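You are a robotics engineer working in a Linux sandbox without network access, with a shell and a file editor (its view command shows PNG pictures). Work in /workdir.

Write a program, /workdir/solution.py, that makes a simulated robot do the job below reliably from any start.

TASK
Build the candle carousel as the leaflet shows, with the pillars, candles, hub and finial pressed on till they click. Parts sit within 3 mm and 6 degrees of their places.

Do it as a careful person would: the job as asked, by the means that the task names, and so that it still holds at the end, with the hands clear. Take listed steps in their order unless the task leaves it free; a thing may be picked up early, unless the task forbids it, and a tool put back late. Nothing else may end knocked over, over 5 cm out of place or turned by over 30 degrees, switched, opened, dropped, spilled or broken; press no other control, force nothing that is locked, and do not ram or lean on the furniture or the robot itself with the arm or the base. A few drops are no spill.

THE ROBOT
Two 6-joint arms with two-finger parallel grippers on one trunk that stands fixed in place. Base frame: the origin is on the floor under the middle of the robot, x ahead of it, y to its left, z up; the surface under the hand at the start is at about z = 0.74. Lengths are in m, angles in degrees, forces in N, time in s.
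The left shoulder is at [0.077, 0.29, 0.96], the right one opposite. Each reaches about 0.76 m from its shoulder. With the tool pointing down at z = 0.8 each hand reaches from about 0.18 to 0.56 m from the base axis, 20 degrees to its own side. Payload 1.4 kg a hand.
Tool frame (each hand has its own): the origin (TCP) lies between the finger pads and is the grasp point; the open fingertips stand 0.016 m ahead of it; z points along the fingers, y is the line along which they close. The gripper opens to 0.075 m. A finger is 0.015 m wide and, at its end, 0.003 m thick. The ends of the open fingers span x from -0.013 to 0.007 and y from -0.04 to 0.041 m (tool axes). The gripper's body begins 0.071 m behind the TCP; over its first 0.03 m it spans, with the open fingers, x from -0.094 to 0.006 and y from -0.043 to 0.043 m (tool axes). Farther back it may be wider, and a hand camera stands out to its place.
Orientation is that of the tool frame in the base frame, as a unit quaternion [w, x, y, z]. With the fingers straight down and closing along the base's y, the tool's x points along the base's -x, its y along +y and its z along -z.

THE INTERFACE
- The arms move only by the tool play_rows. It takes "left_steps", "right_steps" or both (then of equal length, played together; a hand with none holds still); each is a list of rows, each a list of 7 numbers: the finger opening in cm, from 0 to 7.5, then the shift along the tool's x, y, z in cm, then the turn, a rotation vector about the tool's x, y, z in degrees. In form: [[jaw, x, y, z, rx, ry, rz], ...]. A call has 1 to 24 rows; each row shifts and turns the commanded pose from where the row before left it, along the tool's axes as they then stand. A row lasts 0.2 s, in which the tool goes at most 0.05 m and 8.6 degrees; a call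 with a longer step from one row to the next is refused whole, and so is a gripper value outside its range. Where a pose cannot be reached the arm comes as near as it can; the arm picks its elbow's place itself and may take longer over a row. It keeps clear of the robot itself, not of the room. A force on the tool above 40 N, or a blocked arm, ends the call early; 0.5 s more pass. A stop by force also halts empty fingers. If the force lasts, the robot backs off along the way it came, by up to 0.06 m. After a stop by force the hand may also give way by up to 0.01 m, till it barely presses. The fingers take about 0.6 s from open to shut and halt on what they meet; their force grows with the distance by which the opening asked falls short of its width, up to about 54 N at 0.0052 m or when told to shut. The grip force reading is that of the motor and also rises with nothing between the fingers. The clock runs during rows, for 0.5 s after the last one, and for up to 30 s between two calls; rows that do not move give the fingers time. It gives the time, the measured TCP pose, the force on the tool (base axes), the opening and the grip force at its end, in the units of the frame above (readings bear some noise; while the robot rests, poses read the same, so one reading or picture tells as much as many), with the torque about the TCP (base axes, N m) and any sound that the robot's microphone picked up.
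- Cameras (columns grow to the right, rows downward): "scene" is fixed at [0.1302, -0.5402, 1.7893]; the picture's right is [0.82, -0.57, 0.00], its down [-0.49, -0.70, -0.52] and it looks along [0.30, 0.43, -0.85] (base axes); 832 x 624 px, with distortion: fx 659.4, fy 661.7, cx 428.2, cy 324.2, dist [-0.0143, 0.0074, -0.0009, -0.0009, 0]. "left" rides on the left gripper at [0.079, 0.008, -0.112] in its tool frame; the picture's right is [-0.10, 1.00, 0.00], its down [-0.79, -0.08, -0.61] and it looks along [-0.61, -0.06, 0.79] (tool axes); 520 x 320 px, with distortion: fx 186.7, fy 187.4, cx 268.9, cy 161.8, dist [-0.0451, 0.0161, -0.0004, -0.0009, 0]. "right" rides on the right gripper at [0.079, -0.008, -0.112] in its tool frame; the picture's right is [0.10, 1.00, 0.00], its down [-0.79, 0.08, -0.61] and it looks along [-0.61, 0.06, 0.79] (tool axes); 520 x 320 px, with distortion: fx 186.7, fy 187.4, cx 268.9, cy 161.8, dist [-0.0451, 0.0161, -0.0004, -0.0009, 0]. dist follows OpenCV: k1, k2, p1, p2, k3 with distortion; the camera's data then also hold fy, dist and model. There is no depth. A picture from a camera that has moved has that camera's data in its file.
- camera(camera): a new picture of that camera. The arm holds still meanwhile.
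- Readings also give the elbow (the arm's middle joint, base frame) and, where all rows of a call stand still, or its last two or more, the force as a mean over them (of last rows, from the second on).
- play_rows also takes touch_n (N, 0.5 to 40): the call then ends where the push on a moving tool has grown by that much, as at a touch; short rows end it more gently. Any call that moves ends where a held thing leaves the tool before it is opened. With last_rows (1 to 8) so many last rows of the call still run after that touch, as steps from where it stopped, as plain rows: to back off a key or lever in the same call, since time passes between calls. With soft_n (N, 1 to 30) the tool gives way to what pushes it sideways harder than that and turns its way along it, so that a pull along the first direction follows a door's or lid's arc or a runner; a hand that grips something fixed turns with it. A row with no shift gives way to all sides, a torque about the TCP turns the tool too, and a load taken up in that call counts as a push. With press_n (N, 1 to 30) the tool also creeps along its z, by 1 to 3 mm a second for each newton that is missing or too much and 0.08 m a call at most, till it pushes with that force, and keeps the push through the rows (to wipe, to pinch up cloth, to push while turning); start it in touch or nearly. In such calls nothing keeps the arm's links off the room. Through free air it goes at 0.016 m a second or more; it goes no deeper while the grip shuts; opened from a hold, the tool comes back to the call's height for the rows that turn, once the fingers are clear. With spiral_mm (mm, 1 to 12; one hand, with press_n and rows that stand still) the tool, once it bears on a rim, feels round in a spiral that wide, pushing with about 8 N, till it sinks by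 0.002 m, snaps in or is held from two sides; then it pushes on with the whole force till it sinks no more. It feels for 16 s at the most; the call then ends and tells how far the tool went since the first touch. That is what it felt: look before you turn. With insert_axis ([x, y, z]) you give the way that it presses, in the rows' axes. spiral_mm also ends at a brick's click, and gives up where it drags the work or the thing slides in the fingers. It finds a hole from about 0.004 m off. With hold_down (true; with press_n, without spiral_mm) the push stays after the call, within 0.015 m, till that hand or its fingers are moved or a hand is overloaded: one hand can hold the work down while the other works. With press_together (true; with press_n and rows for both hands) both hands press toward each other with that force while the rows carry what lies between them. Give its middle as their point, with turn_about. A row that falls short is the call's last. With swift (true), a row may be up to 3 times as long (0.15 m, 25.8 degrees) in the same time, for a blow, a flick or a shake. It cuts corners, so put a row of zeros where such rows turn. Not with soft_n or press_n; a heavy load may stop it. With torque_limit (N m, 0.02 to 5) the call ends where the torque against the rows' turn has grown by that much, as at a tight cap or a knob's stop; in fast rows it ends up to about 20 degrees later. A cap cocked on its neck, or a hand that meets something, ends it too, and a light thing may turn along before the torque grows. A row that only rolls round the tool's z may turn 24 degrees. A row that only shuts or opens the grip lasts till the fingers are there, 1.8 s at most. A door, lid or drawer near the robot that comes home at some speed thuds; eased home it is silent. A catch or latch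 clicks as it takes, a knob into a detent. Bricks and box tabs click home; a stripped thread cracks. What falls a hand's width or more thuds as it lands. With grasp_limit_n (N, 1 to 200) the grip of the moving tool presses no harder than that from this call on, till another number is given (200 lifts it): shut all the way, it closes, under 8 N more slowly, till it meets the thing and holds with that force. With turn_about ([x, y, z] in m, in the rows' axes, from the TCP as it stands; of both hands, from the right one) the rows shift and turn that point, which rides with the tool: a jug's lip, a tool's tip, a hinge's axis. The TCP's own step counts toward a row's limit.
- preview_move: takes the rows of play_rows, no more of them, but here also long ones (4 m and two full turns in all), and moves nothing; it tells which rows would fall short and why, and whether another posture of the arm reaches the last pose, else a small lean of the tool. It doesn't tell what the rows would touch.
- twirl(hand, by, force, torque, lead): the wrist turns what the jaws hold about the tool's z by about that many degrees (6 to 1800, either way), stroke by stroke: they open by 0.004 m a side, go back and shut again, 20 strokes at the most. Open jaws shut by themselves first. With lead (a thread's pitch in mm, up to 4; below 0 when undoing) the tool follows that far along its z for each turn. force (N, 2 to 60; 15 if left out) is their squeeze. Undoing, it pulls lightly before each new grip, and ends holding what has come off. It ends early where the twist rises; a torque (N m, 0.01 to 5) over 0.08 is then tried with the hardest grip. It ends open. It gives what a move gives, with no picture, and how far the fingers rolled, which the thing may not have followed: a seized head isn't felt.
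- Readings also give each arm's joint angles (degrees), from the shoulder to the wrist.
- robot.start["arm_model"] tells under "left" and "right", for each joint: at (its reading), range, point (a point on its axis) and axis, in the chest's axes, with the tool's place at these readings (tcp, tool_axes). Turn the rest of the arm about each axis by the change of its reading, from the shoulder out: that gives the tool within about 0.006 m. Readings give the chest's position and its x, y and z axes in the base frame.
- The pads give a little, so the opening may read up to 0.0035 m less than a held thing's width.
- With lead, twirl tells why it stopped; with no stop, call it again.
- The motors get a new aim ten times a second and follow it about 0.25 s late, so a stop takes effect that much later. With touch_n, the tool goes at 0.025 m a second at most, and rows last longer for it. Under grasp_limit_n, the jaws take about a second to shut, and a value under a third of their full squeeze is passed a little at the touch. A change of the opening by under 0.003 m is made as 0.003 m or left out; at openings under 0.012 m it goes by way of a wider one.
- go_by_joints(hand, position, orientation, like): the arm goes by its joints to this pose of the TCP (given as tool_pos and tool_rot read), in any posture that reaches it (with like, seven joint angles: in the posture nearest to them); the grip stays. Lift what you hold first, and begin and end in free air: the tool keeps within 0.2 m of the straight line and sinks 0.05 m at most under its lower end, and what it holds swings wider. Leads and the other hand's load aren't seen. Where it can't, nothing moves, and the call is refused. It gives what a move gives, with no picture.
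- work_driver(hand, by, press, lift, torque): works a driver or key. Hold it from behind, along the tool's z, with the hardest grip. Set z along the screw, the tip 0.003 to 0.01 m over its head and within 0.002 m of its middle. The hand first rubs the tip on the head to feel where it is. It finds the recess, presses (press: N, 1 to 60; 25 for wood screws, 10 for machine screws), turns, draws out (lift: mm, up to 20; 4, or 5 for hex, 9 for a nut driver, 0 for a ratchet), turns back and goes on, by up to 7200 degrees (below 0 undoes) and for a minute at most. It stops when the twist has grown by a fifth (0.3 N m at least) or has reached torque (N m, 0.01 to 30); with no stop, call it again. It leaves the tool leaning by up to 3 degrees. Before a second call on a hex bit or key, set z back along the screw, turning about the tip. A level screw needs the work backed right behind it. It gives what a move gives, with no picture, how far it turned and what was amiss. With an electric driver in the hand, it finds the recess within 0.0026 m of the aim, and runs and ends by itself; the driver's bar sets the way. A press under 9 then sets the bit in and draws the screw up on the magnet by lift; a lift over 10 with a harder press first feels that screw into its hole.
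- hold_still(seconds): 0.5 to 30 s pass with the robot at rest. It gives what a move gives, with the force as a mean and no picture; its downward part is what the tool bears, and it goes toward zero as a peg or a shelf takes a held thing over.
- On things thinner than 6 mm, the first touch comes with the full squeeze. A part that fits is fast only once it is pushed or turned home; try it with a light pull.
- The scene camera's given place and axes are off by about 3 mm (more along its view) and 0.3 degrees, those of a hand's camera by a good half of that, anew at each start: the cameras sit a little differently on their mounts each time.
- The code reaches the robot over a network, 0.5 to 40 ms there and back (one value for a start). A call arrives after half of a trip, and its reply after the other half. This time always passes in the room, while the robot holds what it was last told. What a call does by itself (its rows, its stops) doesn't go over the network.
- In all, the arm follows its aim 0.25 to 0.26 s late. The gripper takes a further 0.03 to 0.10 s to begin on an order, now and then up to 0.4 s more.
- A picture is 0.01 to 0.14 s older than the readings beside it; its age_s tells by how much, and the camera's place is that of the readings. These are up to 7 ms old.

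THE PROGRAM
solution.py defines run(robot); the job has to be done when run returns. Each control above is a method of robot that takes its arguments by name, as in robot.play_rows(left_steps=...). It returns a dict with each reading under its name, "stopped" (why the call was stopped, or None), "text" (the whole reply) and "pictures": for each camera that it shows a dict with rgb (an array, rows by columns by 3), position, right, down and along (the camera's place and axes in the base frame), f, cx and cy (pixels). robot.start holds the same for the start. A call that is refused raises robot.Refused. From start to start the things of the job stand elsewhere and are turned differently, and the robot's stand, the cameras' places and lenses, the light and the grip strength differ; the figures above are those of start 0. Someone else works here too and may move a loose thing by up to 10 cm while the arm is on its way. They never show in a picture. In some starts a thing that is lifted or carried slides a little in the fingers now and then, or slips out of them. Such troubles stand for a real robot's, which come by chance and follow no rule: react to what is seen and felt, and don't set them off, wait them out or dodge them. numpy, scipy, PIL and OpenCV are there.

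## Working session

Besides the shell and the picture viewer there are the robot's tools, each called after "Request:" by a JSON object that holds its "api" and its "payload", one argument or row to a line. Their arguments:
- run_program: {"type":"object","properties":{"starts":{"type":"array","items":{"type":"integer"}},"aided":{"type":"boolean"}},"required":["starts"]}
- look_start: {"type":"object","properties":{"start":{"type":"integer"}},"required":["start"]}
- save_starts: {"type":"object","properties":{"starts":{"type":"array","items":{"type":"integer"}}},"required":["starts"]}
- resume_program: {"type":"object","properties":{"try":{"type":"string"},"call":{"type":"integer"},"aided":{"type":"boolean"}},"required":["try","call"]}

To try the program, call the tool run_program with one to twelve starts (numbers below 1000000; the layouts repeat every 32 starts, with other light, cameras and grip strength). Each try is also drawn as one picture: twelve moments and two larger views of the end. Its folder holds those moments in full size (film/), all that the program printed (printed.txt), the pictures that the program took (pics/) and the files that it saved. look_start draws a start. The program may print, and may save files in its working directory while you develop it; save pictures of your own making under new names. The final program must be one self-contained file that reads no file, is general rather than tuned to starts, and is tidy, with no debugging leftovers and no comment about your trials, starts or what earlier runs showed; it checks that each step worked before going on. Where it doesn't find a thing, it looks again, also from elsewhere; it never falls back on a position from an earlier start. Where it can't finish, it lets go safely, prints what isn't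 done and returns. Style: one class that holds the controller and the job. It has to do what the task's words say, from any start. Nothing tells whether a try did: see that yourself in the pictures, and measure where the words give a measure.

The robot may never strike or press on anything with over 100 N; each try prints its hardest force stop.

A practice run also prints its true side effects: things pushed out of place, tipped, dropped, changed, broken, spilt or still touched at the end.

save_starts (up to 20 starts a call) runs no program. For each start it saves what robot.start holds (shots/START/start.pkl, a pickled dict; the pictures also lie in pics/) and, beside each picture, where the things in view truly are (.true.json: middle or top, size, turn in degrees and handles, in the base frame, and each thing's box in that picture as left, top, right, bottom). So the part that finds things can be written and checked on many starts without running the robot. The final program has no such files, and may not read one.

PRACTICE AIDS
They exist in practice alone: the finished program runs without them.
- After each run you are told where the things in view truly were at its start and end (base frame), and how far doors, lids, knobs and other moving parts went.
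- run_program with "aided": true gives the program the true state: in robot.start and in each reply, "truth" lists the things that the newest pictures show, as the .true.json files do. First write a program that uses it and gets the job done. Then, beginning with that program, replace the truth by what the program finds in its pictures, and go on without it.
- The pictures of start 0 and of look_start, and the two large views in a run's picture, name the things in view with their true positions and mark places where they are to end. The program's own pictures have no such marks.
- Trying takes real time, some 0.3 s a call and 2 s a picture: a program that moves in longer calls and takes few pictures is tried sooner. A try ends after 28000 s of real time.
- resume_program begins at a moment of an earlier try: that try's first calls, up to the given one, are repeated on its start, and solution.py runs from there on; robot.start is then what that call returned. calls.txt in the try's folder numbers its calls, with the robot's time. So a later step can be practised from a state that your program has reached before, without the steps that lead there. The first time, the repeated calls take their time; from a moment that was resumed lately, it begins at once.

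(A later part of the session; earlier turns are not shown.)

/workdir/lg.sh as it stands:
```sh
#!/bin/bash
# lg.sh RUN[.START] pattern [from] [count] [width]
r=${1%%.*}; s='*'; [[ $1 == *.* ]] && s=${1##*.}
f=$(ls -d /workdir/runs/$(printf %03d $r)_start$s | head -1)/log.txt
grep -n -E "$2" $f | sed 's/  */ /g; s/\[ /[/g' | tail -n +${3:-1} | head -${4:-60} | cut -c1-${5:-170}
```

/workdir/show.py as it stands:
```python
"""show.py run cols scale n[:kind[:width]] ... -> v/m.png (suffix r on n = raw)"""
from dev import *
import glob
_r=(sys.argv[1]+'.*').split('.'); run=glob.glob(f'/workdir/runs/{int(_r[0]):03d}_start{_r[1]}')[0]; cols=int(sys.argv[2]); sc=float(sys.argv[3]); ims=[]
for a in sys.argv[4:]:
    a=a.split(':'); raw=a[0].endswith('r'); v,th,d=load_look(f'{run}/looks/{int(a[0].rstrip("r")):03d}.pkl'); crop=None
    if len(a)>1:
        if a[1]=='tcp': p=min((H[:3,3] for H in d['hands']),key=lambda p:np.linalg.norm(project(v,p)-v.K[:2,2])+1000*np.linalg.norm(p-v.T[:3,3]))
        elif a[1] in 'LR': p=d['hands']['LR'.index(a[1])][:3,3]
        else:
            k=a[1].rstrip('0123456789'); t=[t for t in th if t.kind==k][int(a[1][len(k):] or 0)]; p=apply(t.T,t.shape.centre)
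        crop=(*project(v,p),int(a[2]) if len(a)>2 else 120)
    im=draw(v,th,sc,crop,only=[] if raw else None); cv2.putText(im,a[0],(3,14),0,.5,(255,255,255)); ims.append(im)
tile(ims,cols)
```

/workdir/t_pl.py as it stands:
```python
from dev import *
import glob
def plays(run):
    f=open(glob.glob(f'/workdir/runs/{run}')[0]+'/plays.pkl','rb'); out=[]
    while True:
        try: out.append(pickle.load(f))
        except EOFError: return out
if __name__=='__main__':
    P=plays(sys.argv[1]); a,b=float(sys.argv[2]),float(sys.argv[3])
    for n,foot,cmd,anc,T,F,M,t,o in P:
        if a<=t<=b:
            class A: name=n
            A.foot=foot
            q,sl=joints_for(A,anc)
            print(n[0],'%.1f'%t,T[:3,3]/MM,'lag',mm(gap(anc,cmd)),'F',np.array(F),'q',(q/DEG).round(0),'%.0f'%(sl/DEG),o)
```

```bash
cd /workdir; ./lg.sh 76.282 'MOVE|TROUBLE|RELEASED|heard|DRAWN|GONE|SLID|stopped|REPRESS' 0 200 200 | tail -n +30
```

```text
346:[617] RELEASED candle 0.82/67 [0. 0. 1.5] tilt 0.1
353:[617] MOVE candle left cost 0.6 from [415.6 -175.8 746. ] to ('base', array([449.9, 91.7, 760. ])) grip [0. 0. 45.] [0.8 0. -0.6] [0. 1. 0.]
359:[644] DRAWN rack 0.88/197
373:[676] play l 21 {'firm': True} at [446.6 91.6 806.1] w 12.6 heard: snap
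376:[678] RELEASED candle 0.70/69 [0. 0. 0.3] tilt 0.0
381:[678] MOVE yoke right cost 14.6 from [625.3 -217.7 739.6] to ('table', array([556.2, -442.8, 740. ])) grip [0. 0. 19.] [0. 0.8 -0.6] [-1. 0. 0.]
392:[738] RELEASED yoke 0.92/373 [-1.9 -0.2 -0. ] tilt 0.0
397:[738] MOVE yoke right cost 6.3 from [555.4 -441.5 740. ] to ('base', array([547.8, 104.8, 888. ])) grip [0. 0. 19.] [0.8 0. -0.6] [0. 1. 0.]
414:[771] play r 1 at [542.4 100.7 919.2] w 26.9 heard: pop
415:[772] play r 1 at [541.6 99.6 914.4] w 26.9 heard: pop, snap
418:[772] play r 1 {'firm': True} at [541.5 99.6 914.3] w 40.9 heard: snap
420:[774] RELEASED yoke 0.77/363 [-0.1 -0.1 -0.3] tilt 0.3
426:[774] MOVE hub left cost 1.0 from [339.7 196.5 739.9] to ('turntable', array([547.5, 104.9, 931.3])) grip [0. 0. 20.] [0.6 0. -0.8] [0. 1. 0.]
442:[820] play l 23 {'firm': True} at [546.6 111. 955.1] w 54.6 heard: snap
446:[822] RELEASED hub 0.68/174 [0. -0. -0.3] tilt 0.0
451:[822] MOVE vane left cost -0.5 from [384.5 321.5 765.4] to ('hub', array([560.5, 91.4, 960.1])) grip [24. 0. 5.4] [0.8 0. -0.6] [0. 1. 0.]
459:[845] DRAWN tray 0.78/596
469:[863] RELEASED vane 0.60/42 [0.5 0. 0.4] tilt 2.2
474:[863] MOVE vane left cost -0.3 from [384.4 471.7 765.1] to ('hub', array([566.6, 109.3, 960. ])) grip [24. 0. 5.4] [0.8 0. -0.6] [0. 1. 0.]
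480:[882] DRAWN tray 0.79/523
497:[915] play l 1 at [585. 110.9 981.6] w 9.0 heard: pop, pop, pop
498:[916] play l 1 at [584.1 110.8 981.8] w 9.0 heard: snap, snap, snap
513:[940] GONE? vane 0.09/28 -0.02 [561.1 88.4 960.3]
525:[978] play l 1 at [583.2 108. 976.8] w 9.0 heard: pop, pop
526:[979] play l 1 at [583.1 108.1 975.3] w 9.0 heard: snap, snap
533:[985] RELEASED vane 0.58/33 [-0.2 -0. 1.6] tilt 0.9
538:[985] MOVE vane left cost 3.0 from [353.8 30.7 752.1] to ('hub', array([530.5, 102.4, 960.1])) grip [24. 0. 5.4] [-0.6 0.2 -0.7] askew turns [-0. -1. -0.3]
555:[1024] RELEASED vane 0.73/145 [0.6 0.1 0.9] tilt 2.4
560:[1024] MOVE vane left cost 3.2 from [630.8 497.4 751.2] to ('hub', array([537.8, 118.9, 960.2])) grip [24. 0. 5.4] [-0.6 0.2 -0.7] askew turns [-0. -1. -0.3]
603:[1124] RELEASED vane 0.75/140 [0.7 -0. 1.3] tilt 2.5
617:[1142] MOVE vane left cost 4.7 from [600.1 332.3 751.9] to ('hub', array([566.5, 108.3, 959.8])) grip [24. 0. 5.4] [0.8 0.2 -0.6] askew turns [0. 1. 0.3]
625:[1162] SLID? 20 0.00/0 0.47/18
627:[1169] play l 14 at [585.8 123.8 1009. ] w 9.0 heard: pop, pop, pop
631:[1169] GONE? vane 0.06/142 -0.22 [552.1 122.6 961.2]
632:[1169] GONE? vane 0.00/136 -0.00 [542. 86. 960.5]
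633:[1169] GONE? vane 0.06/163 -0.05 [560.4 90.7 960.8]
635:[1169] SLID? 2 0.14/4 0.00/0
639:[1169] GONE? vane 0.09/60 -0.01 [550.2 122.4 961.3]
640:[1169] GONE? yoke 0.03/30 0.00 [547. 104. 888.]
641:[1169] GONE? vane 0.05/59 0.01 [532. 116.5 961. ]
642:[1169] HELD UP stopped in row 3 (left hand): the force on the tool passed its limit at 40 N (the readings are from after the stop); the commanded pose is now the measured one stops so far: 1, the 
643:[1169] TROUBLE the left arm was stopped
647:[1183] play l 5 {'firm': True} at [569.5 161.2 944.6] w 9.0 stops so far: 2, the hardest at 40 N | stopped in row 1 (left hand): the arm was blocked (hand on something outside); the commanded pose
650:[1183] SLID? 1 0.06/2 0.09/3
651:[1183] HELD UP stopped in row 12 (left hand): the arm was blocked; the commanded pose is now the measured one stops so far: 3, the hardest at 40 N | stopped in row 12 (left hand): the arm was bloc
652:[1183] TROUBLE the left arm was stopped
659:[1190] HELD UP stopped in row 5 (left hand): the arm was blocked; the commanded pose is now the measured one stops so far: 4, the hardest at 40 N | stopped in row 5 (left hand): the arm was blocke
660:[1190] TROUBLE the left arm was stopped
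667:[1193] HELD UP stopped in row 4 (left hand): the arm was blocked; the commanded pose is now the measured one stops so far: 5, the hardest at 40 N | stopped in row 4 (left hand): the arm was blocke
668:[1193] TROUBLE the left arm was stopped
672:[1198] play l 5 {'firm': True} at [539.7 270.6 803.6] w 9.0 stops so far: 6, the hardest at 40 N | stopped in row 2 (left hand): the force on the tool passed its limit at 40 N (the readings are fr
675:[1198] HELD UP stopped in row 1 (left hand): the arm was blocked (forearm on something outside); the commanded pose is now the measured one the left forearm leant on something, up to 16 N | stops 
676:[1198] TROUBLE the left arm was stopped
680:[1209] play l 5 {'firm': True} at [528.3 282.2 773.3] w 9.0 the left forearm leant on something, up to 14 N | stops so far: 8, the hardest at 40 N | stopped in row 1 (left hand): the arm was block
683:[1209] SLID? 9 0.00/0 0.85/34
685:[1209] SLID [4.5 0. 9.6] [1.1 -32.8 -1.1]
686:[1209] HELD UP stopped in row 1 (left hand): the arm was blocked (forearm on something outside); the commanded pose is now the measured one the left forearm leant on something, up to 15 N | stops 
687:[1209] TROUBLE the left arm was stopped
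691:[1227] play l 5 {'firm': True} at [528. 281.7 772. ] w 9.0 the left forearm leant on something, up to 14 N | stops so far: 10, the hardest at 40 N | stopped in row 1 (left hand): the arm was block
694:[1227] HELD UP stopped in row 1 (left hand): the arm was blocked (forearm on something outside); the commanded pose is now the measured one the left forearm leant on something, up to 15 N | stops 
695:[1227] TROUBLE the left arm was stopped
699:[1235] play l 5 {'firm': True} at [527.6 279.9 771.7] w 9.0 the left forearm leant on something, up to 15 N | stops so far: 12, the hardest at 40 N | stopped in row 1 (left hand): the arm was bloc
702:[1235] HELD UP stopped in row 1 (left hand): the arm was blocked (forearm on something outside); the commanded pose is now the measured one the left forearm leant on something, up to 15 N | stops 
703:[1235] TROUBLE the left arm was stopped
707:[1245] play l 5 {'firm': True} at [527.7 282.5 772.3] w 9.0 the left forearm leant on something, up to 15 N | stops so far: 14, the hardest at 40 N | stopped in row 1 (left hand): the arm was bloc
710:[1245] HELD UP stopped in row 1 (left hand): the arm was blocked (forearm on something outside); the commanded pose is now the measured one the left forearm leant on something, up to 15 N | stops 
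711:[1245] TROUBLE the left arm was stopped
715:[1254] play l 5 {'firm': True} at [527.6 282.9 772. ] w 9.0 the left forearm leant on something, up to 15 N | stops so far: 16, the hardest at 40 N | stopped in row 1 (left hand): the arm was bloc
718:[1254] HELD UP stopped in row 1 (left hand): the arm was blocked (forearm on something outside); the commanded pose is now the measured one the left forearm leant on something, up to 15 N | stops 
719:[1254] TROUBLE the left arm was stopped
723:[1262] play l 5 {'firm': True} at [527.7 281.5 771.7] w 9.0 the left forearm leant on something, up to 15 N | stops so far: 18, the hardest at 40 N | stopped in row 1 (left hand): the arm was bloc
726:[1262] HELD UP stopped in row 1 (left hand): the arm was blocked (forearm on something outside); the commanded pose is now the measured one the left forearm leant on something, up to 16 N | stops 
727:[1262] TROUBLE the left arm was stopped
731:[1273] play l 5 {'firm': True} at [527.6 283.1 771.6] w 9.0 the left forearm leant on something, up to 16 N | stops so far: 20, the hardest at 40 N | stopped in row 1 (left hand): the arm was bloc
734:[1273] HELD UP stopped in row 1 (left hand): the arm was blocked (forearm on something outside); the commanded pose is now the measured one the left forearm leant on something, up to 17 N | stops 
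735:[1273] TROUBLE the left arm was stopped
739:[1281] play l 5 {'firm': True} at [527.4 284. 771.6] w 9.0 the left forearm leant on something, up to 16 N | stops so far: 22, the hardest at 40 N | stopped in row 1 (left hand): the arm was block
742:[1281] HELD UP stopped in row 1 (left hand): the arm was blocked (forearm on something outside); the commanded pose is now the measured one the left forearm leant on something, up to 16 N | stops 
743:[1281] TROUBLE the left arm was stopped
747:[1286] play l 5 {'firm': True} at [527.5 284. 771.5] w 9.0 the left forearm leant on something, up to 16 N | stops so far: 24, the hardest at 40 N | stopped in row 1 (left hand): the arm was block
750:[1286] HELD UP stopped in row 1 (left hand): the arm was blocked (forearm on something outside); the commanded pose is now the measured one the left forearm leant on something, up to 16 N | stops 
751:[1286] TROUBLE the left arm was stopped
755:[1293] play l 5 {'firm': True} at [527.6 282.7 771.3] w 9.0 the left forearm leant on something, up to 16 N | stops so far: 26, the hardest at 40 N | stopped in row 1 (left hand): the arm was bloc
758:[1293] HELD UP stopped in row 1 (left hand): the arm was blocked (forearm on something outside); the commanded pose is now the measured one the left forearm leant on something, up to 20 N | stops 
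759:[1293] TROUBLE the left arm was stopped
763:[1301] play l 5 {'firm': True} at [527.4 283. 771.4] w 9.0 the left forearm leant on something, up to 16 N | stops so far: 28, the hardest at 40 N | stopped in row 1 (left hand): the arm was block
766:[1301] HELD UP stopped in row 1 (left hand): the arm was blocked (forearm on something outside); the commanded pose is now the measured one the left forearm leant on something, up to 20 N | stops 
767:[1301] TROUBLE the left arm was stopped
771:[1314] play l 5 {'firm': True} at [527.3 285.2 771.3] w 9.0 the left forearm leant on something, up to 18 N | stops so far: 30, the hardest at 40 N | stopped in row 1 (left hand): the arm was bloc
774:[1314] HELD UP stopped in row 1 (left hand): the arm was blocked (forearm on something outside); the commanded pose is now the measured one the left forearm leant on something, up to 22 N | stops 
775:[1314] TROUBLE the left arm was stopped
779:[1325] play l 5 {'firm': True} at [527.3 283.5 771.2] w 9.0 the left forearm leant on something, up to 21 N | stops so far: 32, the hardest at 40 N | stopped in row 1 (left hand): the arm was bloc
782:[1325] HELD UP stopped in row 1 (left hand): the arm was blocked (forearm on something outside); the commanded pose is now the measured one the left forearm leant on something, up to 20 N | stops 
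783:[1325] TROUBLE the left arm was stopped
787:[1334] play l 5 {'firm': True} at [527.3 284.3 771. ] w 9.0 the left forearm leant on something, up to 19 N | stops so far: 34, the hardest at 40 N | stopped in row 1 (left hand): the arm was bloc
790:[1334] HELD UP stopped in row 1 (left hand): the arm was blocked (forearm on something outside); the commanded pose is now the measured one the left forearm leant on something, up to 20 N | stops 
791:[1334] TROUBLE the left arm was stopped
795:[1341] play l 5 {'firm': True} at [527.3 285.7 771.1] w 9.0 the left forearm leant on something, up to 21 N | stops so far: 36, the hardest at 40 N | stopped in row 1 (left hand): the arm was bloc
798:[1341] HELD UP stopped in row 1 (left hand): the arm was blocked (forearm on something outside); the commanded pose is now the measured one the left forearm leant on something, up to 21 N | stops 
799:[1341] TROUBLE the left arm was stopped
803:[1348] play l 5 {'firm': True} at [527.4 286.7 771.2] w 9.0 the left forearm leant on something, up to 22 N | stops so far: 38, the hardest at 40 N | stopped in row 1 (left hand): the arm was bloc
806:[1348] HELD UP stopped in row 1 (left hand): the arm was blocked (forearm on something outside); the commanded pose is now the measured one the left forearm leant on something, up to 24 N | stops 
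807:[1348] TROUBLE the left arm was stopped
811:[1355] play l 5 {'firm': True} at [527.4 286.7 771.1] w 9.0 the left forearm leant on something, up to 21 N | stops so far: 40, the hardest at 40 N | stopped in row 1 (left hand): the arm was bloc
814:[1355] HELD UP stopped in row 1 (left hand): the arm was blocked (forearm on something outside); the commanded pose is now the measured one the left forearm leant on something, up to 23 N | stops 
815:[1364] play l 5 {'firm': True} at [527.4 287. 771. ] w 9.0 the left forearm leant on something, up to 23 N | stops so far: 42, the hardest at 40 N | stopped in row 1 (left hand): the arm was block
818:[1364] HELD UP stopped in row 1 (left hand): the arm was blocked (forearm on something outside); the commanded pose is now the measured one the left forearm leant on something, up to 24 N | stops 
819:[1364] HELD UP stopped in row 1 (left hand): the arm was blocked (forearm on something outside); the commanded pose is now the measured one the left forearm leant on something, up to 22 N | stops 
```

View /workdir/runs/076_start282/film.png

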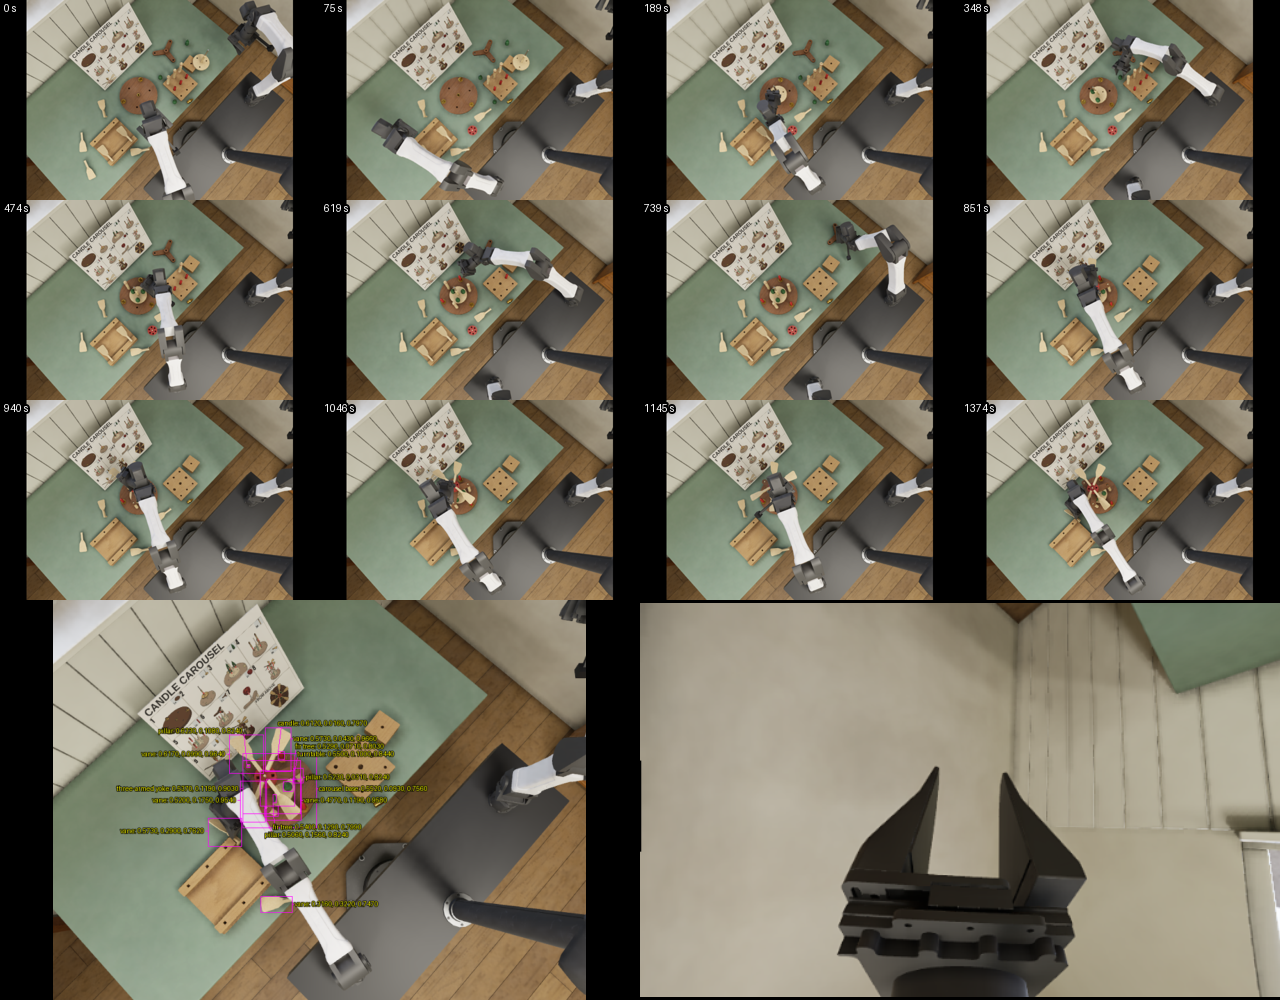

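```bash
cd /workdir; sed -n 603,680p runs/076_start282/log.txt | cut -c1-420; python3 t_pl.py runs/076_start282 1150 1200 2>&1 | cut -c1-250 | head -40
```

```text
[1124]    RELEASED vane 0.75/140 [ 0.7 -0.   1.3] tilt 2.5

[1124] CHECKPOINT c903 call 903 real 1007 robot 613
[1124]    STEP vane
[1124] LOOK 187 scene moved [-0.  0. -0. -0. -0. -0.] 1.34s hub 0.54/63 yoke 0.51/105
[1124]    POKE vane -60 cost 0.3
[1124]    withdraw [False  True  True  True] [24.2 22.2 15.1 23. ]
[1134] LOOK 188 left moved [ 0.2 -0.3  0.1  0.   0.1  0.1] 0.53s hub 0.49/137 yoke 0.53/214 fing 0.16/63 fing 0.20/65
[1142]    pick turntable [0. 0. 0. 0. 0. 9.] 0 257 266
[1142] LOOK 189 left moved [-0.3 -0.7  1.  -0.  -0.1  0.1] 0.60s hub 0.52/95 leaf 0.34/23 fing 0.16/67 fing 0.18/71

[1142] CHECKPOINT c913 call 913 real 1025 robot 623
[1142]    STEP vane
[1142] LOOK 190 scene moved [ 0. -0.  0.  0.  0.  0.] 1.06s 
[1142]    MOVE vane left cost 4.7 from [600.1 332.3 751.9] to ('hub', array([566.5, 108.3, 959.8])) grip [24.   0.   5.4] [ 0.8  0.2 -0.6] askew turns  [0.  1.  0.3]
[1151] LOOK 191 left moved [ 0.6  1.  -0.  -0.2 -0.2 -0. ] 1.04s 
[1151]    confirm vane 0.86/76 True [-0.   0.1 -0.2] [-0.1 -0.1 -0. ]
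[1154] LOOK 192 left moved [-0.1 -0.3 -0.3  0.   0.   0.1] 1.16s tree 0.53/99
[1158]    gentle 9.5
[1160]    shut 9.0 9.8 [-0.6 -0.9  2.3]
[1162] LOOK 193 left moved [-0.5 -1.1  0.2  0.1 -0.1 -0.2] 1.09s vane 0.42/47
[1162]    load 0.42/47
[1162]    SLID? 20 0.00/0 0.47/18
[1165]  play l 18  at [586.8 353.3 992.5] w 9.0 left hand out of reach, approached as far as the arm can: row 7 (row 7: the arm can't take that pose from this posture; short by 0.01 m and 0.0 degrees)
[1169]  play l 14  at [ 585.8  123.8 1009. ] w 9.0 heard: pop, pop, pop
[1169] LOOK 194 left moved [ 0.6  0.5  0.7  0.2  0.3 -0.2] 0.51s vane 0.07/144 hub 0.02/149 vane 0.00/131 vane 0.03/161 vane 0.15/94 leaf 0.04/169 vane 0.03/26
[1169]    pick turntable [0. 0. 0. 0. 0. 0.] 164.0 0 167
[1169] LOOK 194 left moved [ 0.1 -0.1 -0.   0.   0.   0. ] 0.32s vane 0.06/142 hub 0.02/148 vane 0.00/136 vane 0.06/163 vane 0.24/90 leaf 0.05/174 vane 0.09/27
[1169]    GONE? vane 0.06/142 -0.22 [552.1 122.6 961.2]
[1169]    GONE? vane 0.00/136 -0.00 [542.   86.  960.5]
[1169]    GONE? vane 0.06/163 -0.05 [560.4  90.7 960.8]
[1169]    load 0.09/27
[1169]    SLID? 2 0.14/4 0.00/0
[1169] LOOK 195 scene moved [ 0. -0.  0.  0.  0.  0.] 0.87s cand 0.30/20 vane 0.02/58 pill 0.00/18 vane 0.19/71 vane 0.00/16 yoke 0.06/31 vane 0.06/68
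[1169]    pick turntable [0. 0. 0. 0. 0. 0.] 71.89999999999999 0 80
[1169] LOOK 195 scene moved [ 0. -0.  0.  0.  0. -0.] 0.45s cand 0.30/20 vane 0.09/60 hub 0.10/16 yoke 0.03/30 vane 0.05/59
[1169]    GONE? vane 0.09/60 -0.01 [550.2 122.4 961.3]
[1169]    GONE? yoke 0.03/30 0.00 [547. 104. 888.]
[1169]    GONE? vane 0.05/59 0.01 [532.  116.5 961. ]
[1169] HELD UP stopped in row 3 (left hand): the force on the tool passed its limit at 40 N (the readings are from after the stop); the commanded pose is now the measured one stops so far: 1, the hardest at 40 N | stopped in row 3 (left hand): the force on the tool passed its limit at 40 N (the readings are from after the stop); the commanded pose is now the measured one [568.  154.7 942.8] [-20.8, 6.4, 3.6]
[1169]    TROUBLE the left arm was stopped

[1169] CHECKPOINT c932 call 932 real 1072 robot 650
[1169]    STEP vane
[1183]  play l 5 {'firm': True} at [569.5 161.2 944.6] w 9.0 stops so far: 2, the hardest at 40 N | stopped in row 1 (left hand): the arm was blocked (hand on something outside); the commanded pose is now the measured one
[1183] LOOK 196 left moved [ 1.8 -0.3  1.  -0.2 -0.7 -0.3] 0.50s base 0.16/35 vane 0.33/24 tree 0.00/40 turn 0.07/40 hub 0.10/167 vane 0.25/80 vane 0.06/78 yoke 0.17/237 vane 0.11/198 vane 0.03/26
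[1183]    load 0.03/26
[1183]    SLID? 1 0.06/2 0.09/3
[1183] HELD UP stopped in row 12 (left hand): the arm was blocked; the commanded pose is now the measured one stops so far: 3, the hardest at 40 N | stopped in row 12 (left hand): the arm was blocked; the commanded pose is now the measured one [565.8 243.6 874.4] [-19.2, 5.0, -1.5]
[1183]    TROUBLE the left arm was stopped

[1183] CHECKPOINT c935 call 935 real 1081 robot 657
[1183]    STEP vane
[1190]  play l 5 {'firm': True} at [554.9 245.9 863.3] w 9.0 left hand out of reach, approached as far as the arm can: row 2 (row 2: the arm can't take that pose from this posture; short by 0.008 m and 0.0 degrees)
[1190] LOOK 197 left moved [-0.3 -0.6  0.3  0.1  0.1  0.2] 0.45s base 0.08/148 cand 0.36/50 tree 0.05/64 turn 0.02/98 pill 0.11/153 tree 0.02/72 pill 0.03/158 tray 0.12/290 yoke 0.08/168 leaf 0.17/87 vane 0.61/45
[1190]    load 0.61/45
[1190] HELD UP stopped in row 5 (left hand): the arm was blocked; the commanded pose is now the measured one stops so far: 4, the hardest at 40 N | stopped in row 5 (left hand): the arm was blocked; the commanded pose is now the measured one [564.5 268.3 849. ] [-9.6, 1.6, -5.3]
[1190]    TROUBLE the left arm was stopped

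[1190] CHECKPOINT c938 call 938 real 1086 robot 660
[1190]    STEP vane
[1193]  play l 5 {'firm': True} at [549.6 269.6 843.8] w 9.0 left hand out of reach, approached as far as the arm can: row 1 (row 1: the arm can't take that pose from this posture; short by 0.005 m and 0.0 degrees)
[1193] LOOK 198 left moved [ 1.1  0.2  0.6  0.3 -0.2 -0.2] 0.51s base 0.07/195 cand 0.09/56 tree 0.11/116 tree 0.00/52 turn 0.02/119 pill 0.05/198 pill 0.03/170 tray 0.11/318 yoke 0.00/67 leaf 0.13/116 vane 0.72/44
[1193]    load 0.72/44
[1193] HELD UP stopped in row 4 (left hand): the arm was blocked; the commanded pose is now the measured one stops so far: 5, the hardest at 40 N | stopped in row 4 (left hand): the arm was blocked; the commanded pose is now the measured one [544.1 276.7 810.6] [-30.2, 2.7, 1.6]
[1193]    TROUBLE the left arm was stopped

[1193] CHECKPOINT c941 call 941 real 1090 robot 662
[1193]    STEP vane
[1198]  play l 5 {'firm': True} at [539.7 270.6 803.6] w 9.0 stops so far: 6, the hardest at 40 N | stopped in row 2 (left hand): the force on the tool passed its limit at 40 N (the readings are from after the stop); the commanded pose is now the measured one
[1198] LOOK 199 left moved [-0.2 -1.7 -1.3 -0.3 -0.   0.3] 0.65s base 0.11/219 cand 0.48/29 tree 0.04/133 turn 0.13/78 pill 0.07/121 pill 0.02/151 tray 0.15/312 leaf 0.55/92 vane 0.57/44
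[1198]    load 0.57/44
[1198] HELD UP stopped in row 1 (left hand): the arm was blocked (forearm on something outside); the commanded pose is now the measured one the left forearm leant on something, up to 16 N | stops so far: 7, the hardest at 40 N | stopped in row 1 (left hand): the arm was blocked (forearm on something outside); the commanded pose is now the measured one [528.3 282.  773.3] [-123.4, 28.3, 7.4]
[1198]    TROUBLE the left arm was stopped

[1198] CHECKPOINT c944 call 944 real 1102 robot 672
[1198]    STEP vane
[1209]  play l 5 {'firm': True} at [528.3 282.2 773.3] w 9.0 the left forearm leant on something, up to 14 N | stops so far: 8, the hardest at 40 N | stopped in row 1 (left hand): the arm was blocked (forearm on something outside); the commanded pose is now the
Traceback (most recent call last):
  File "/workdir/t_pl.py", line 9, in <module>
    P=plays(sys.argv[1]); a,b=float(sys.argv[2]),float(sys.argv[3])
  File "/workdir/t_pl.py", line 4, in plays
    f=open(glob.glob(f'/workdir/runs/{run}')[0]+'/plays.pkl','rb'); out=[]
           ~~~~~~~~~~~~~~~~~~~~~~~~~~~~~~~~~^^^
IndexError: list index out of range
```

```bash
cd /workdir; sed -n 116,520p src/f_control.py
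```

```text
    # ------------------------------------------------------------ the joint estimate

    def track(self, frame, deviations):
        """Let the frame's error start afresh at zero with these standard deviations."""
        if not len(frame.rows):
            frame.rows = np.arange(self.used, self.used + len(deviations))
            frame.error, frame.basis = self.state[self.used:self.used + len(deviations)], np.eye(6, len(deviations))
            self.used += len(deviations)
        frame.error[:] = self.covariance[frame.rows] = self.covariance[:, frame.rows] = 0
        self.loosen(frame, deviations)
        return frame

    def unlearn(self, arm):
        """Let the errors of an arm and its camera be as little known as they are at the start."""
        self.track(arm.hand, ARM_SPREAD)
        self.track(arm.camera, spread(1.8, 0.2))
        arm.hand.error[6:10], arm.misfits = SAG, 0
        return arm

    def loosen(self, frame, deviations):
        self.covariance[frame.rows, frame.rows] += deviations ** 2

    def assume(self, thing, T, parent, deviations, pivot=None):
        """Take the thing to have pose T and to move with that parent; it may be turned about its pivot."""
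        thing.parent, thing.anchor = parent, T if parent is None else inv(parent.T) @ T
        self.track(thing, deviations)
        thing.basis[:3, 3:] = skew(thing.anchor[:3, :3] @ (thing.shape.centre if pivot is None else pivot))

    def doubt(self, frame):
        """Standard deviations of the frame's pose in its parent."""
        return np.sqrt(np.diag(frame.basis @ self.covariance[np.ix_(frame.rows, frame.rows)] @ frame.basis.T))

    def fit(self, view, wanted, free, reaches, prior=None):
        """Move the free frames till the wanted things' outlines lie on the picture's edges.

        Returns the outlines, and the rows and information with which `learn` narrows the covariance.
        """
        rows = np.concatenate([frame.rows for frame in free])
        prior = self.state.copy() if prior is None else prior
        spread_of, found, information = self.covariance[np.ix_(rows, rows)], [], np.zeros((len(rows), len(rows)))
        for stage, reach in enumerate(reaches):
            if stage % 2 == 0:
                found = outlines(view, wanted, self.things + self.robot_parts, reach=reach)
            for _ in range(2 if found else 0):
                rates, offsets, trust = edge_equations(found, free, reach)
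                drift = (self.state - prior)[rows]
                offsets = offsets + rates @ drift
                for scale in (reach, 0.5 * reach, max(0.6, 0.3 * reach)):
                    weight = trust / (1 + ((offsets - rates @ drift) / scale) ** 2) ** 2 / max(1, reach / 2) ** 2
                    information = rates.T @ (rates * weight[:, None])
                    gain = np.linalg.solve(np.eye(len(rows)) + information @ spread_of, rates.T @ (weight * offsets))
                    drift = spread_of @ gain
                self.state[:] = prior + self.covariance[:, rows] @ gain
        for outline in found:
            match(outline, 1.5)
        return found, (rows, information)

    def learn(self, rows, information):
        columns = self.covariance[:, rows]
        self.covariance -= columns @ np.linalg.solve(np.eye(len(rows)) + information @ columns[rows],
                                                     information) @ columns.T
        self.covariance = (self.covariance + self.covariance.T) / 2

    # ------------------------------------------------------------ moving

    def read(self, reply):
        """Take over the time and the readings of both arms."""
        self.rates = {vane: rate for vane, rate in self.rates.items() if vane in self.adrift()}
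        self.creep(reply["t"] - self.time)
        self.time = reply["t"]
        for arm in self.arms:
            joints = np.delete(reply[arm.name + "_joint angles"], 2) * DEG
            if arm.joints is not None:
                rows, kept = arm.hand.rows[-6:], math.exp(-np.linalg.norm(joints - arm.joints) / (25 * DEG))
                self.state[rows] *= kept
                self.covariance[rows] *= kept
                self.covariance[:, rows] *= kept
                self.covariance[rows, rows] += (1 - kept ** 2) * SLACK ** 2
            arm.joints, arm.opening, arm.force = joints, reply[arm.name + "_opening"], reply[arm.name + "_ft_force"]
            arm.hand.anchor, arm.hand.basis = tool_pose(reply, arm.name), error_basis(arm, joints)
            for finger, sign in zip(arm.fingers, (1, -1)):
                finger.anchor = pose(sign * arm.opening / 2 * Y)

    def adrift(self):
        """The vanes on the table that have moved lately and may go on creeping."""
        return [vane for vane in self.loose("vane") if vane in self.restless and not vane.parent]

    def creep(self, seconds):
        """Take the creeping vanes to go on for so long."""
        for vane, rate in self.rates.items():
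            vane.anchor = crept(vane.anchor, rate * seconds)

    def play(self, arm, targets, firm=False, **options):
        """Command the tool through these poses, one row each where they are near enough.

        Tells whether the arm could follow; a stop by force is a trouble unless the move is meant to be firm.
        """
        targets = [T for start, end in zip([arm.command, *targets], targets) for T in line(start, end, 0.048)]
        for first in range(0, len(targets), 24):
            rows, command = [], arm.command
            for T in targets[first:first + 24]:
                step = inv(command) @ T
                row = np.r_[100 * arm.jaw, 100 * step[:3, 3], rotvec(step[:3, :3]) / DEG].round(2)
                command = command @ pose(row[1:4] / 100, rot(row[4:] * DEG))
                rows.append(row.tolist())
            try:
                reply = self.robot.play_rows(**{arm.name + "_steps": rows}, **options)
            except self.robot.Refused as refusal:
                raise Trouble(f"a move was refused: {refusal}") from refusal
            self.read(reply)
            heard = "".join(reply["text"].split("heard:")[1:])
            self.snaps += heard.count("snap") + heard.count("click")
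            self.pops += heard.count("pop")
            held_up = reply["stopped"] or "out of reach" in reply["text"]
            arm.command = self.halted(arm, reply["text"]) if held_up else command
            if arm.load and arm.opening < EMPTY:
                raise Trouble(f"the {arm.load.kind} slipped out")
            if reply["stopped"] and not firm:
                raise Trouble(f"the {arm.name} arm was stopped")
            if held_up:
                return False
        return True

    def halted(self, arm, text):
        """Where the command stands once a move is cut short; a wrist joint may truly end before the command does."""
        q = arm.joints.copy()
        for k in range(3, 6):
            if f"joint {k + 1} at its end" in text:
                q[k] = JOINT_RANGE[k, int(q[k] > JOINT_RANGE[k].mean())]
        return linkage(arm, q)[2] @ inv(linkage(arm, arm.joints)[2]) @ arm.hand.anchor

    def pause(self, seconds):
        self.read(self.robot.hold_still(seconds=seconds))

    def glide(self, arm, goal, stride=0.012, **options):
        """Move the tool straight to a true pose."""
        return self.play(arm, line(arm.command, reading_for(arm, goal), stride), **options)

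    def set_jaw(self, arm, jaw, **options):
        arm.jaw = min(jaw, WIDE)
        self.play(arm, [arm.command], firm=True, **options)

    def settle(self, arm, goal, across, along):
        """Creep to a true pose despite friction, unless something is in the way."""
        for _ in range(6):
            miss = gap(arm.hand.T, goal)
            if np.linalg.norm(miss[:2]) < across and abs(miss[2]) < along or (np.abs(arm.force) > TOUCHING).any():
                break
            self.play(arm, line(arm.command, nudged(arm.command, miss * (1, 1, 0.8, 0.5, 0.5, 0.5)), 0.006))

    def rotor(self):
        """The built-in things that turn with the turntable."""
        return [thing for thing in self.riders(self.first("turntable")) if thing.seat]

    def turning(self, turn):
        """The motion of the rotor when it is turned so far."""
        axle = self.seats["turntable"][0].T
        return axle @ spin(turn) @ inv(axle)

    def solids(self, *ignored, turn=0.0):
        """What an arm has to keep clear of, also as it would stand after a turn of the rotor."""
        rotor, motion = self.rotor() if turn else (), self.turning(turn)
        return [(TRUNK, pose())] + [(thing.shape, motion @ thing.T if thing in rotor else thing.T)
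                                    for thing in self.things if thing not in ignored]

    def room(self, arm, q, balls, solids):
        """The arm's clearance from the solids and from the other arm in each of these postures."""
        other = self.other(arm)
        centres, radii = body_balls(arm, q, balls)
        theirs, their_radii = body_balls(other, other.joints[None], BULK)
        ours, our_radii = body_balls(arm, q, BULK)
        apart = np.linalg.norm(ours[:, :, None] - theirs[0], axis=-1) - our_radii[:, None] - their_radii
        return np.minimum(clearance(centres, radii, solids), apart.min((1, 2)))

    def route(self, arm, goal):
        """A clear way to a true pose, as postures with their clearances."""
        balls = np.vstack([hand_balls(arm.opening), load_balls(arm.load)]) if arm.load else hand_balls(arm.jaw)
        solids, start = self.solids(arm.load), arm.hand.T
        (first, last), (_, slack) = joints_for(arm, np.array([start, goal]))
        if slack < -5 * DEG:
            raise Trouble(f"out of the {arm.name} arm's reach")
        ends = self.room(arm, np.array([first, last]), balls, solids)
        for batch, plans in enumerate(via_postures(arm, start, goal, self.rng)):
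            paths = [posture_path(arm, [first, *vias, last]) for vias in plans]
            rooms = np.split(self.room(arm, np.vstack([q for q, _ in paths]), balls, solids),
                             np.cumsum([len(q) for q, _ in paths])[:-1])
            options = []
            for (q, travelled), room in zip(paths, rooms):
                away = np.maximum(np.array([travelled, travelled[-1] - travelled]) - 0.06, 0)
                needed = (np.minimum(ends - 2 * MM, 0.8 * ends)[:, None] + 0.15 * away).min(0)
                if (room >= np.minimum(needed, (14 - batch) * MM)).all():
                    tight = max((np.minimum(needed, 28 * MM) - room).max(), 0) / MM
                    options.append(((np.diff(travelled) / stride_for(room[1:])).sum() + 2 * tight, q, travelled, room))
            if options:
                return min(options, key=lambda option: option[0])[1:]
        raise Trouble(f"no clear way for the {arm.name} arm")

    def travel(self, arm, goal):
        """Move to a true pose around whatever stands in the way, slowly where there is little room."""
        for _ in range(3):
            q, travelled, room = self.route(arm, goal)
            stride = np.minimum(stride_for(room), 0.012 + 0.4 * np.minimum(travelled, travelled[-1] - travelled))
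            clock = np.r_[0, np.cumsum(np.diff(travelled) / np.minimum(stride[1:], stride[:-1]))]
            ticks = np.linspace(0, clock[-1], math.ceil(clock[-1] + 0.01) + 1)[1:]
            q = np.stack([np.interp(ticks, clock, column) for column in q.T], 1)
            if self.play(arm, list(reading_for(arm, linkage(arm, q)[2]))):
                lag = gap(arm.command, arm.hand.anchor)
                if np.linalg.norm(lag[:3]) > 25 * MM:
                    self.glide(arm, raised(arm.hand.T, HOVER), firm=True)
                    raise Trouble(f"the {arm.name} arm has met something")
                arm.command = nudged(arm.command, lag * (0.3, 0.3, 0.45, 0.3, 0.3, 0.3))
                return
            if np.linalg.norm(gap(arm.hand.T, goal) * (1, 1, 1, 0.1, 0.1, 0.1)) < 15 * MM:
                return
        raise Trouble(f"the {arm.name} arm falls short")

    def park(self, arm):
        if np.abs(arm.joints - PARKED).max() > 10 * DEG:
            self.travel(arm, linkage(arm, PARKED)[2])

    def withdraw(self, arm, jaw):
        """Draw the hand back, if need be, to where its jaws can go to this opening without touching anything."""
        here = arm.hand.T
        tools = np.array([here, backed(here), raised(backed(here), HOVER), linkage(arm, PARKED)[2]])
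        q, slack = joints_for(arm, tools)
        balls = np.vstack([hand_balls(opening) for opening in np.linspace(arm.opening, jaw, 4)])
        free = self.room(arm, q, balls, self.solids()) > 12 * MM
        if not free[0]:
            self.note("withdraw", free, slack / DEG)
            self.travel(arm, tools[np.r_[free[:-1] & (slack[:-1] > 3 * DEG), True].argmax()])

    # ------------------------------------------------------------ looking

    def picture(self, arm=None):
        name, camera = (arm.name, arm.camera) if arm else ("scene", self.scene)
        return make_view(self.robot.camera(camera=name)["pictures"][name], camera, self.casts[name])

    def look(self, arm=None):
        return self.align(self.picture(arm))

    def align(self, view):
        """Bring the estimate into line with a picture."""
        arm, prior = next((arm for arm in self.arms if arm.camera is view.camera), None), self.state.copy()
        wanted = self.things + (arm.fingers if arm and not arm.load else [])
        free = list({frame: 0 for end in wanted + [view.camera] for frame, _, _ in lineage(end) if len(frame.rows)})
        for thing in self.things:
            self.loosen(thing, spread(4, 0, 0, 2) if thing in self.adrift() else spread(0.1, 0.05, 0.03))
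        unsure = arm is not None and self.doubt(arm.hand)[3:].max() > 0.6 * DEG
        if unsure:
            self.orient(arm, view)
        view.cache["found"], evidence = self.fit(view, wanted, free, (6, 4, 3, 2, 1.5)[not unsure:], prior)
        self.learn(*evidence)
        share, count = agreement(view.cache["found"], *self.things)
        if arm and count > 300:
            arm.misfits = (arm.misfits + 1) * (share < 0.42)
        return view

    def orient(self, arm, view):
        """Set an arm's errors roughly, so that the things' colours lie where its camera shows them."""
        fixed = [thing for thing in self.things if thing is not arm.load and thing not in self.adrift()]
        canvas = make_canvas(view, fixed, self.table)
        cells = self.rng.permutation(np.argwhere(~np.isin(canvas.material, (TABLE, DARK))))[:600].T
        points = view.T[:3, 3] + canvas.depth[tuple(cells)][:, None] * canvas.rays[tuple(cells)]
        materials, pull = canvas.material[tuple(cells)], self.covariance[:, arm.hand.rows] @ arm.hand.basis.T
        root, best = np.linalg.cholesky(arm.hand.basis @ pull[arm.hand.rows]), np.zeros((10, 6))
        for scale in (1.5, 0.6, 0.35, 0.2, 0.12):
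            trials = np.vstack([best, (best + self.rng.normal(0, scale, (50, 10, 6))).reshape(-1, 6)])
            eyes = nudged(arm.hand.T, trials @ root.T) @ arm.camera.local
            pixels = to_pixels(view, (points - eyes[:, None, :3, 3]) @ eyes[:, :3, :3])
            inside = in_picture(view, pixels, 0)
            u, v = ((pixels[..., k] * inside + 0.5).astype(int) for k in (0, 1))
            codes = colour_codes(view)[v, u]
            merits = ((SHARES[codes, materials] - SHARES[codes, TABLE]) * inside).sum(1) - 4 * (trials ** 2).sum(1)
            best = trials[np.argsort(-merits)[:10]]
        self.state += pull @ np.linalg.solve(root.T, best[0])

    def pick(self, view, thing, anchors, bias=0, marks=None):
        """Give a thing the anchor at which a picture shows most edges of the marks, by default of all that it bears."""
        merits = []
        for thing.anchor in anchors:
            found = outlines(view, marks or self.riders(thing), self.things + self.robot_parts)
            for outline in found:
                match(outline, 2)
            merits.append(sum((o.trust * np.exp(-(o.offsets / 2.5) ** 2) - 0.3).sum() for o in found))
        merits[0] += bias
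        thing.anchor = anchors[np.argmax(merits)]
        self.note("pick", thing.kind, gap(anchors[0], thing.anchor) / np.repeat([MM, DEG], 3), bias, int(max(merits) - merits[0]), int(max(merits) - np.median(merits)))

    def find_spin(self, view, thing, most, bias=0, marks=None):
        """Spin a thing by the angle up to `most` that fits a picture best."""
        self.pick(view, thing, thing.anchor @ spin(np.r_[0, np.arange(-most, most + 0.01, 3 * DEG)]), bias, marks)
        self.loosen(thing, spread(0, 0, 0, 3))
```

```bash
cd /workdir; cat t_pl.py; python3 t_pl.py 076_start282 1160 1200 2>&1 | cut -c1-250 | head -40; export OMP_NUM_THREADS=1; python3 show.py 76.282 3 1.0 192 193 194r 194 195r 196r
```

```text
from dev import *
import glob
def plays(run):
    f=open(glob.glob(f'/workdir/runs/{run}')[0]+'/plays.pkl','rb'); out=[]
    while True:
        try: out.append(pickle.load(f))
        except EOFError: return out
if __name__=='__main__':
    P=plays(sys.argv[1]); a,b=float(sys.argv[2]),float(sys.argv[3])
    for n,foot,cmd,anc,T,F,M,t,o in P:
        if a<=t<=b:
            class A: name=n
            A.foot=foot
            q,sl=joints_for(A,anc)
            print(n[0],'%.1f'%t,T[:3,3]/MM,'lag',mm(gap(anc,cmd)),'F',np.array(F),'q',(q/DEG).round(0),'%.0f'%(sl/DEG),o)
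Traceback (most recent call last):
  File "/workdir/t_pl.py", line 14, in <module>
    q,sl=joints_for(A,anc)
         ~~~~~~~~~~^^^^^^^
  File "/workdir/job.py", line 171, in joints_for
    offsets = arm.hand.error[:6]
              ^^^^^^^^
AttributeError: type object 'A' has no attribute 'hand'
```

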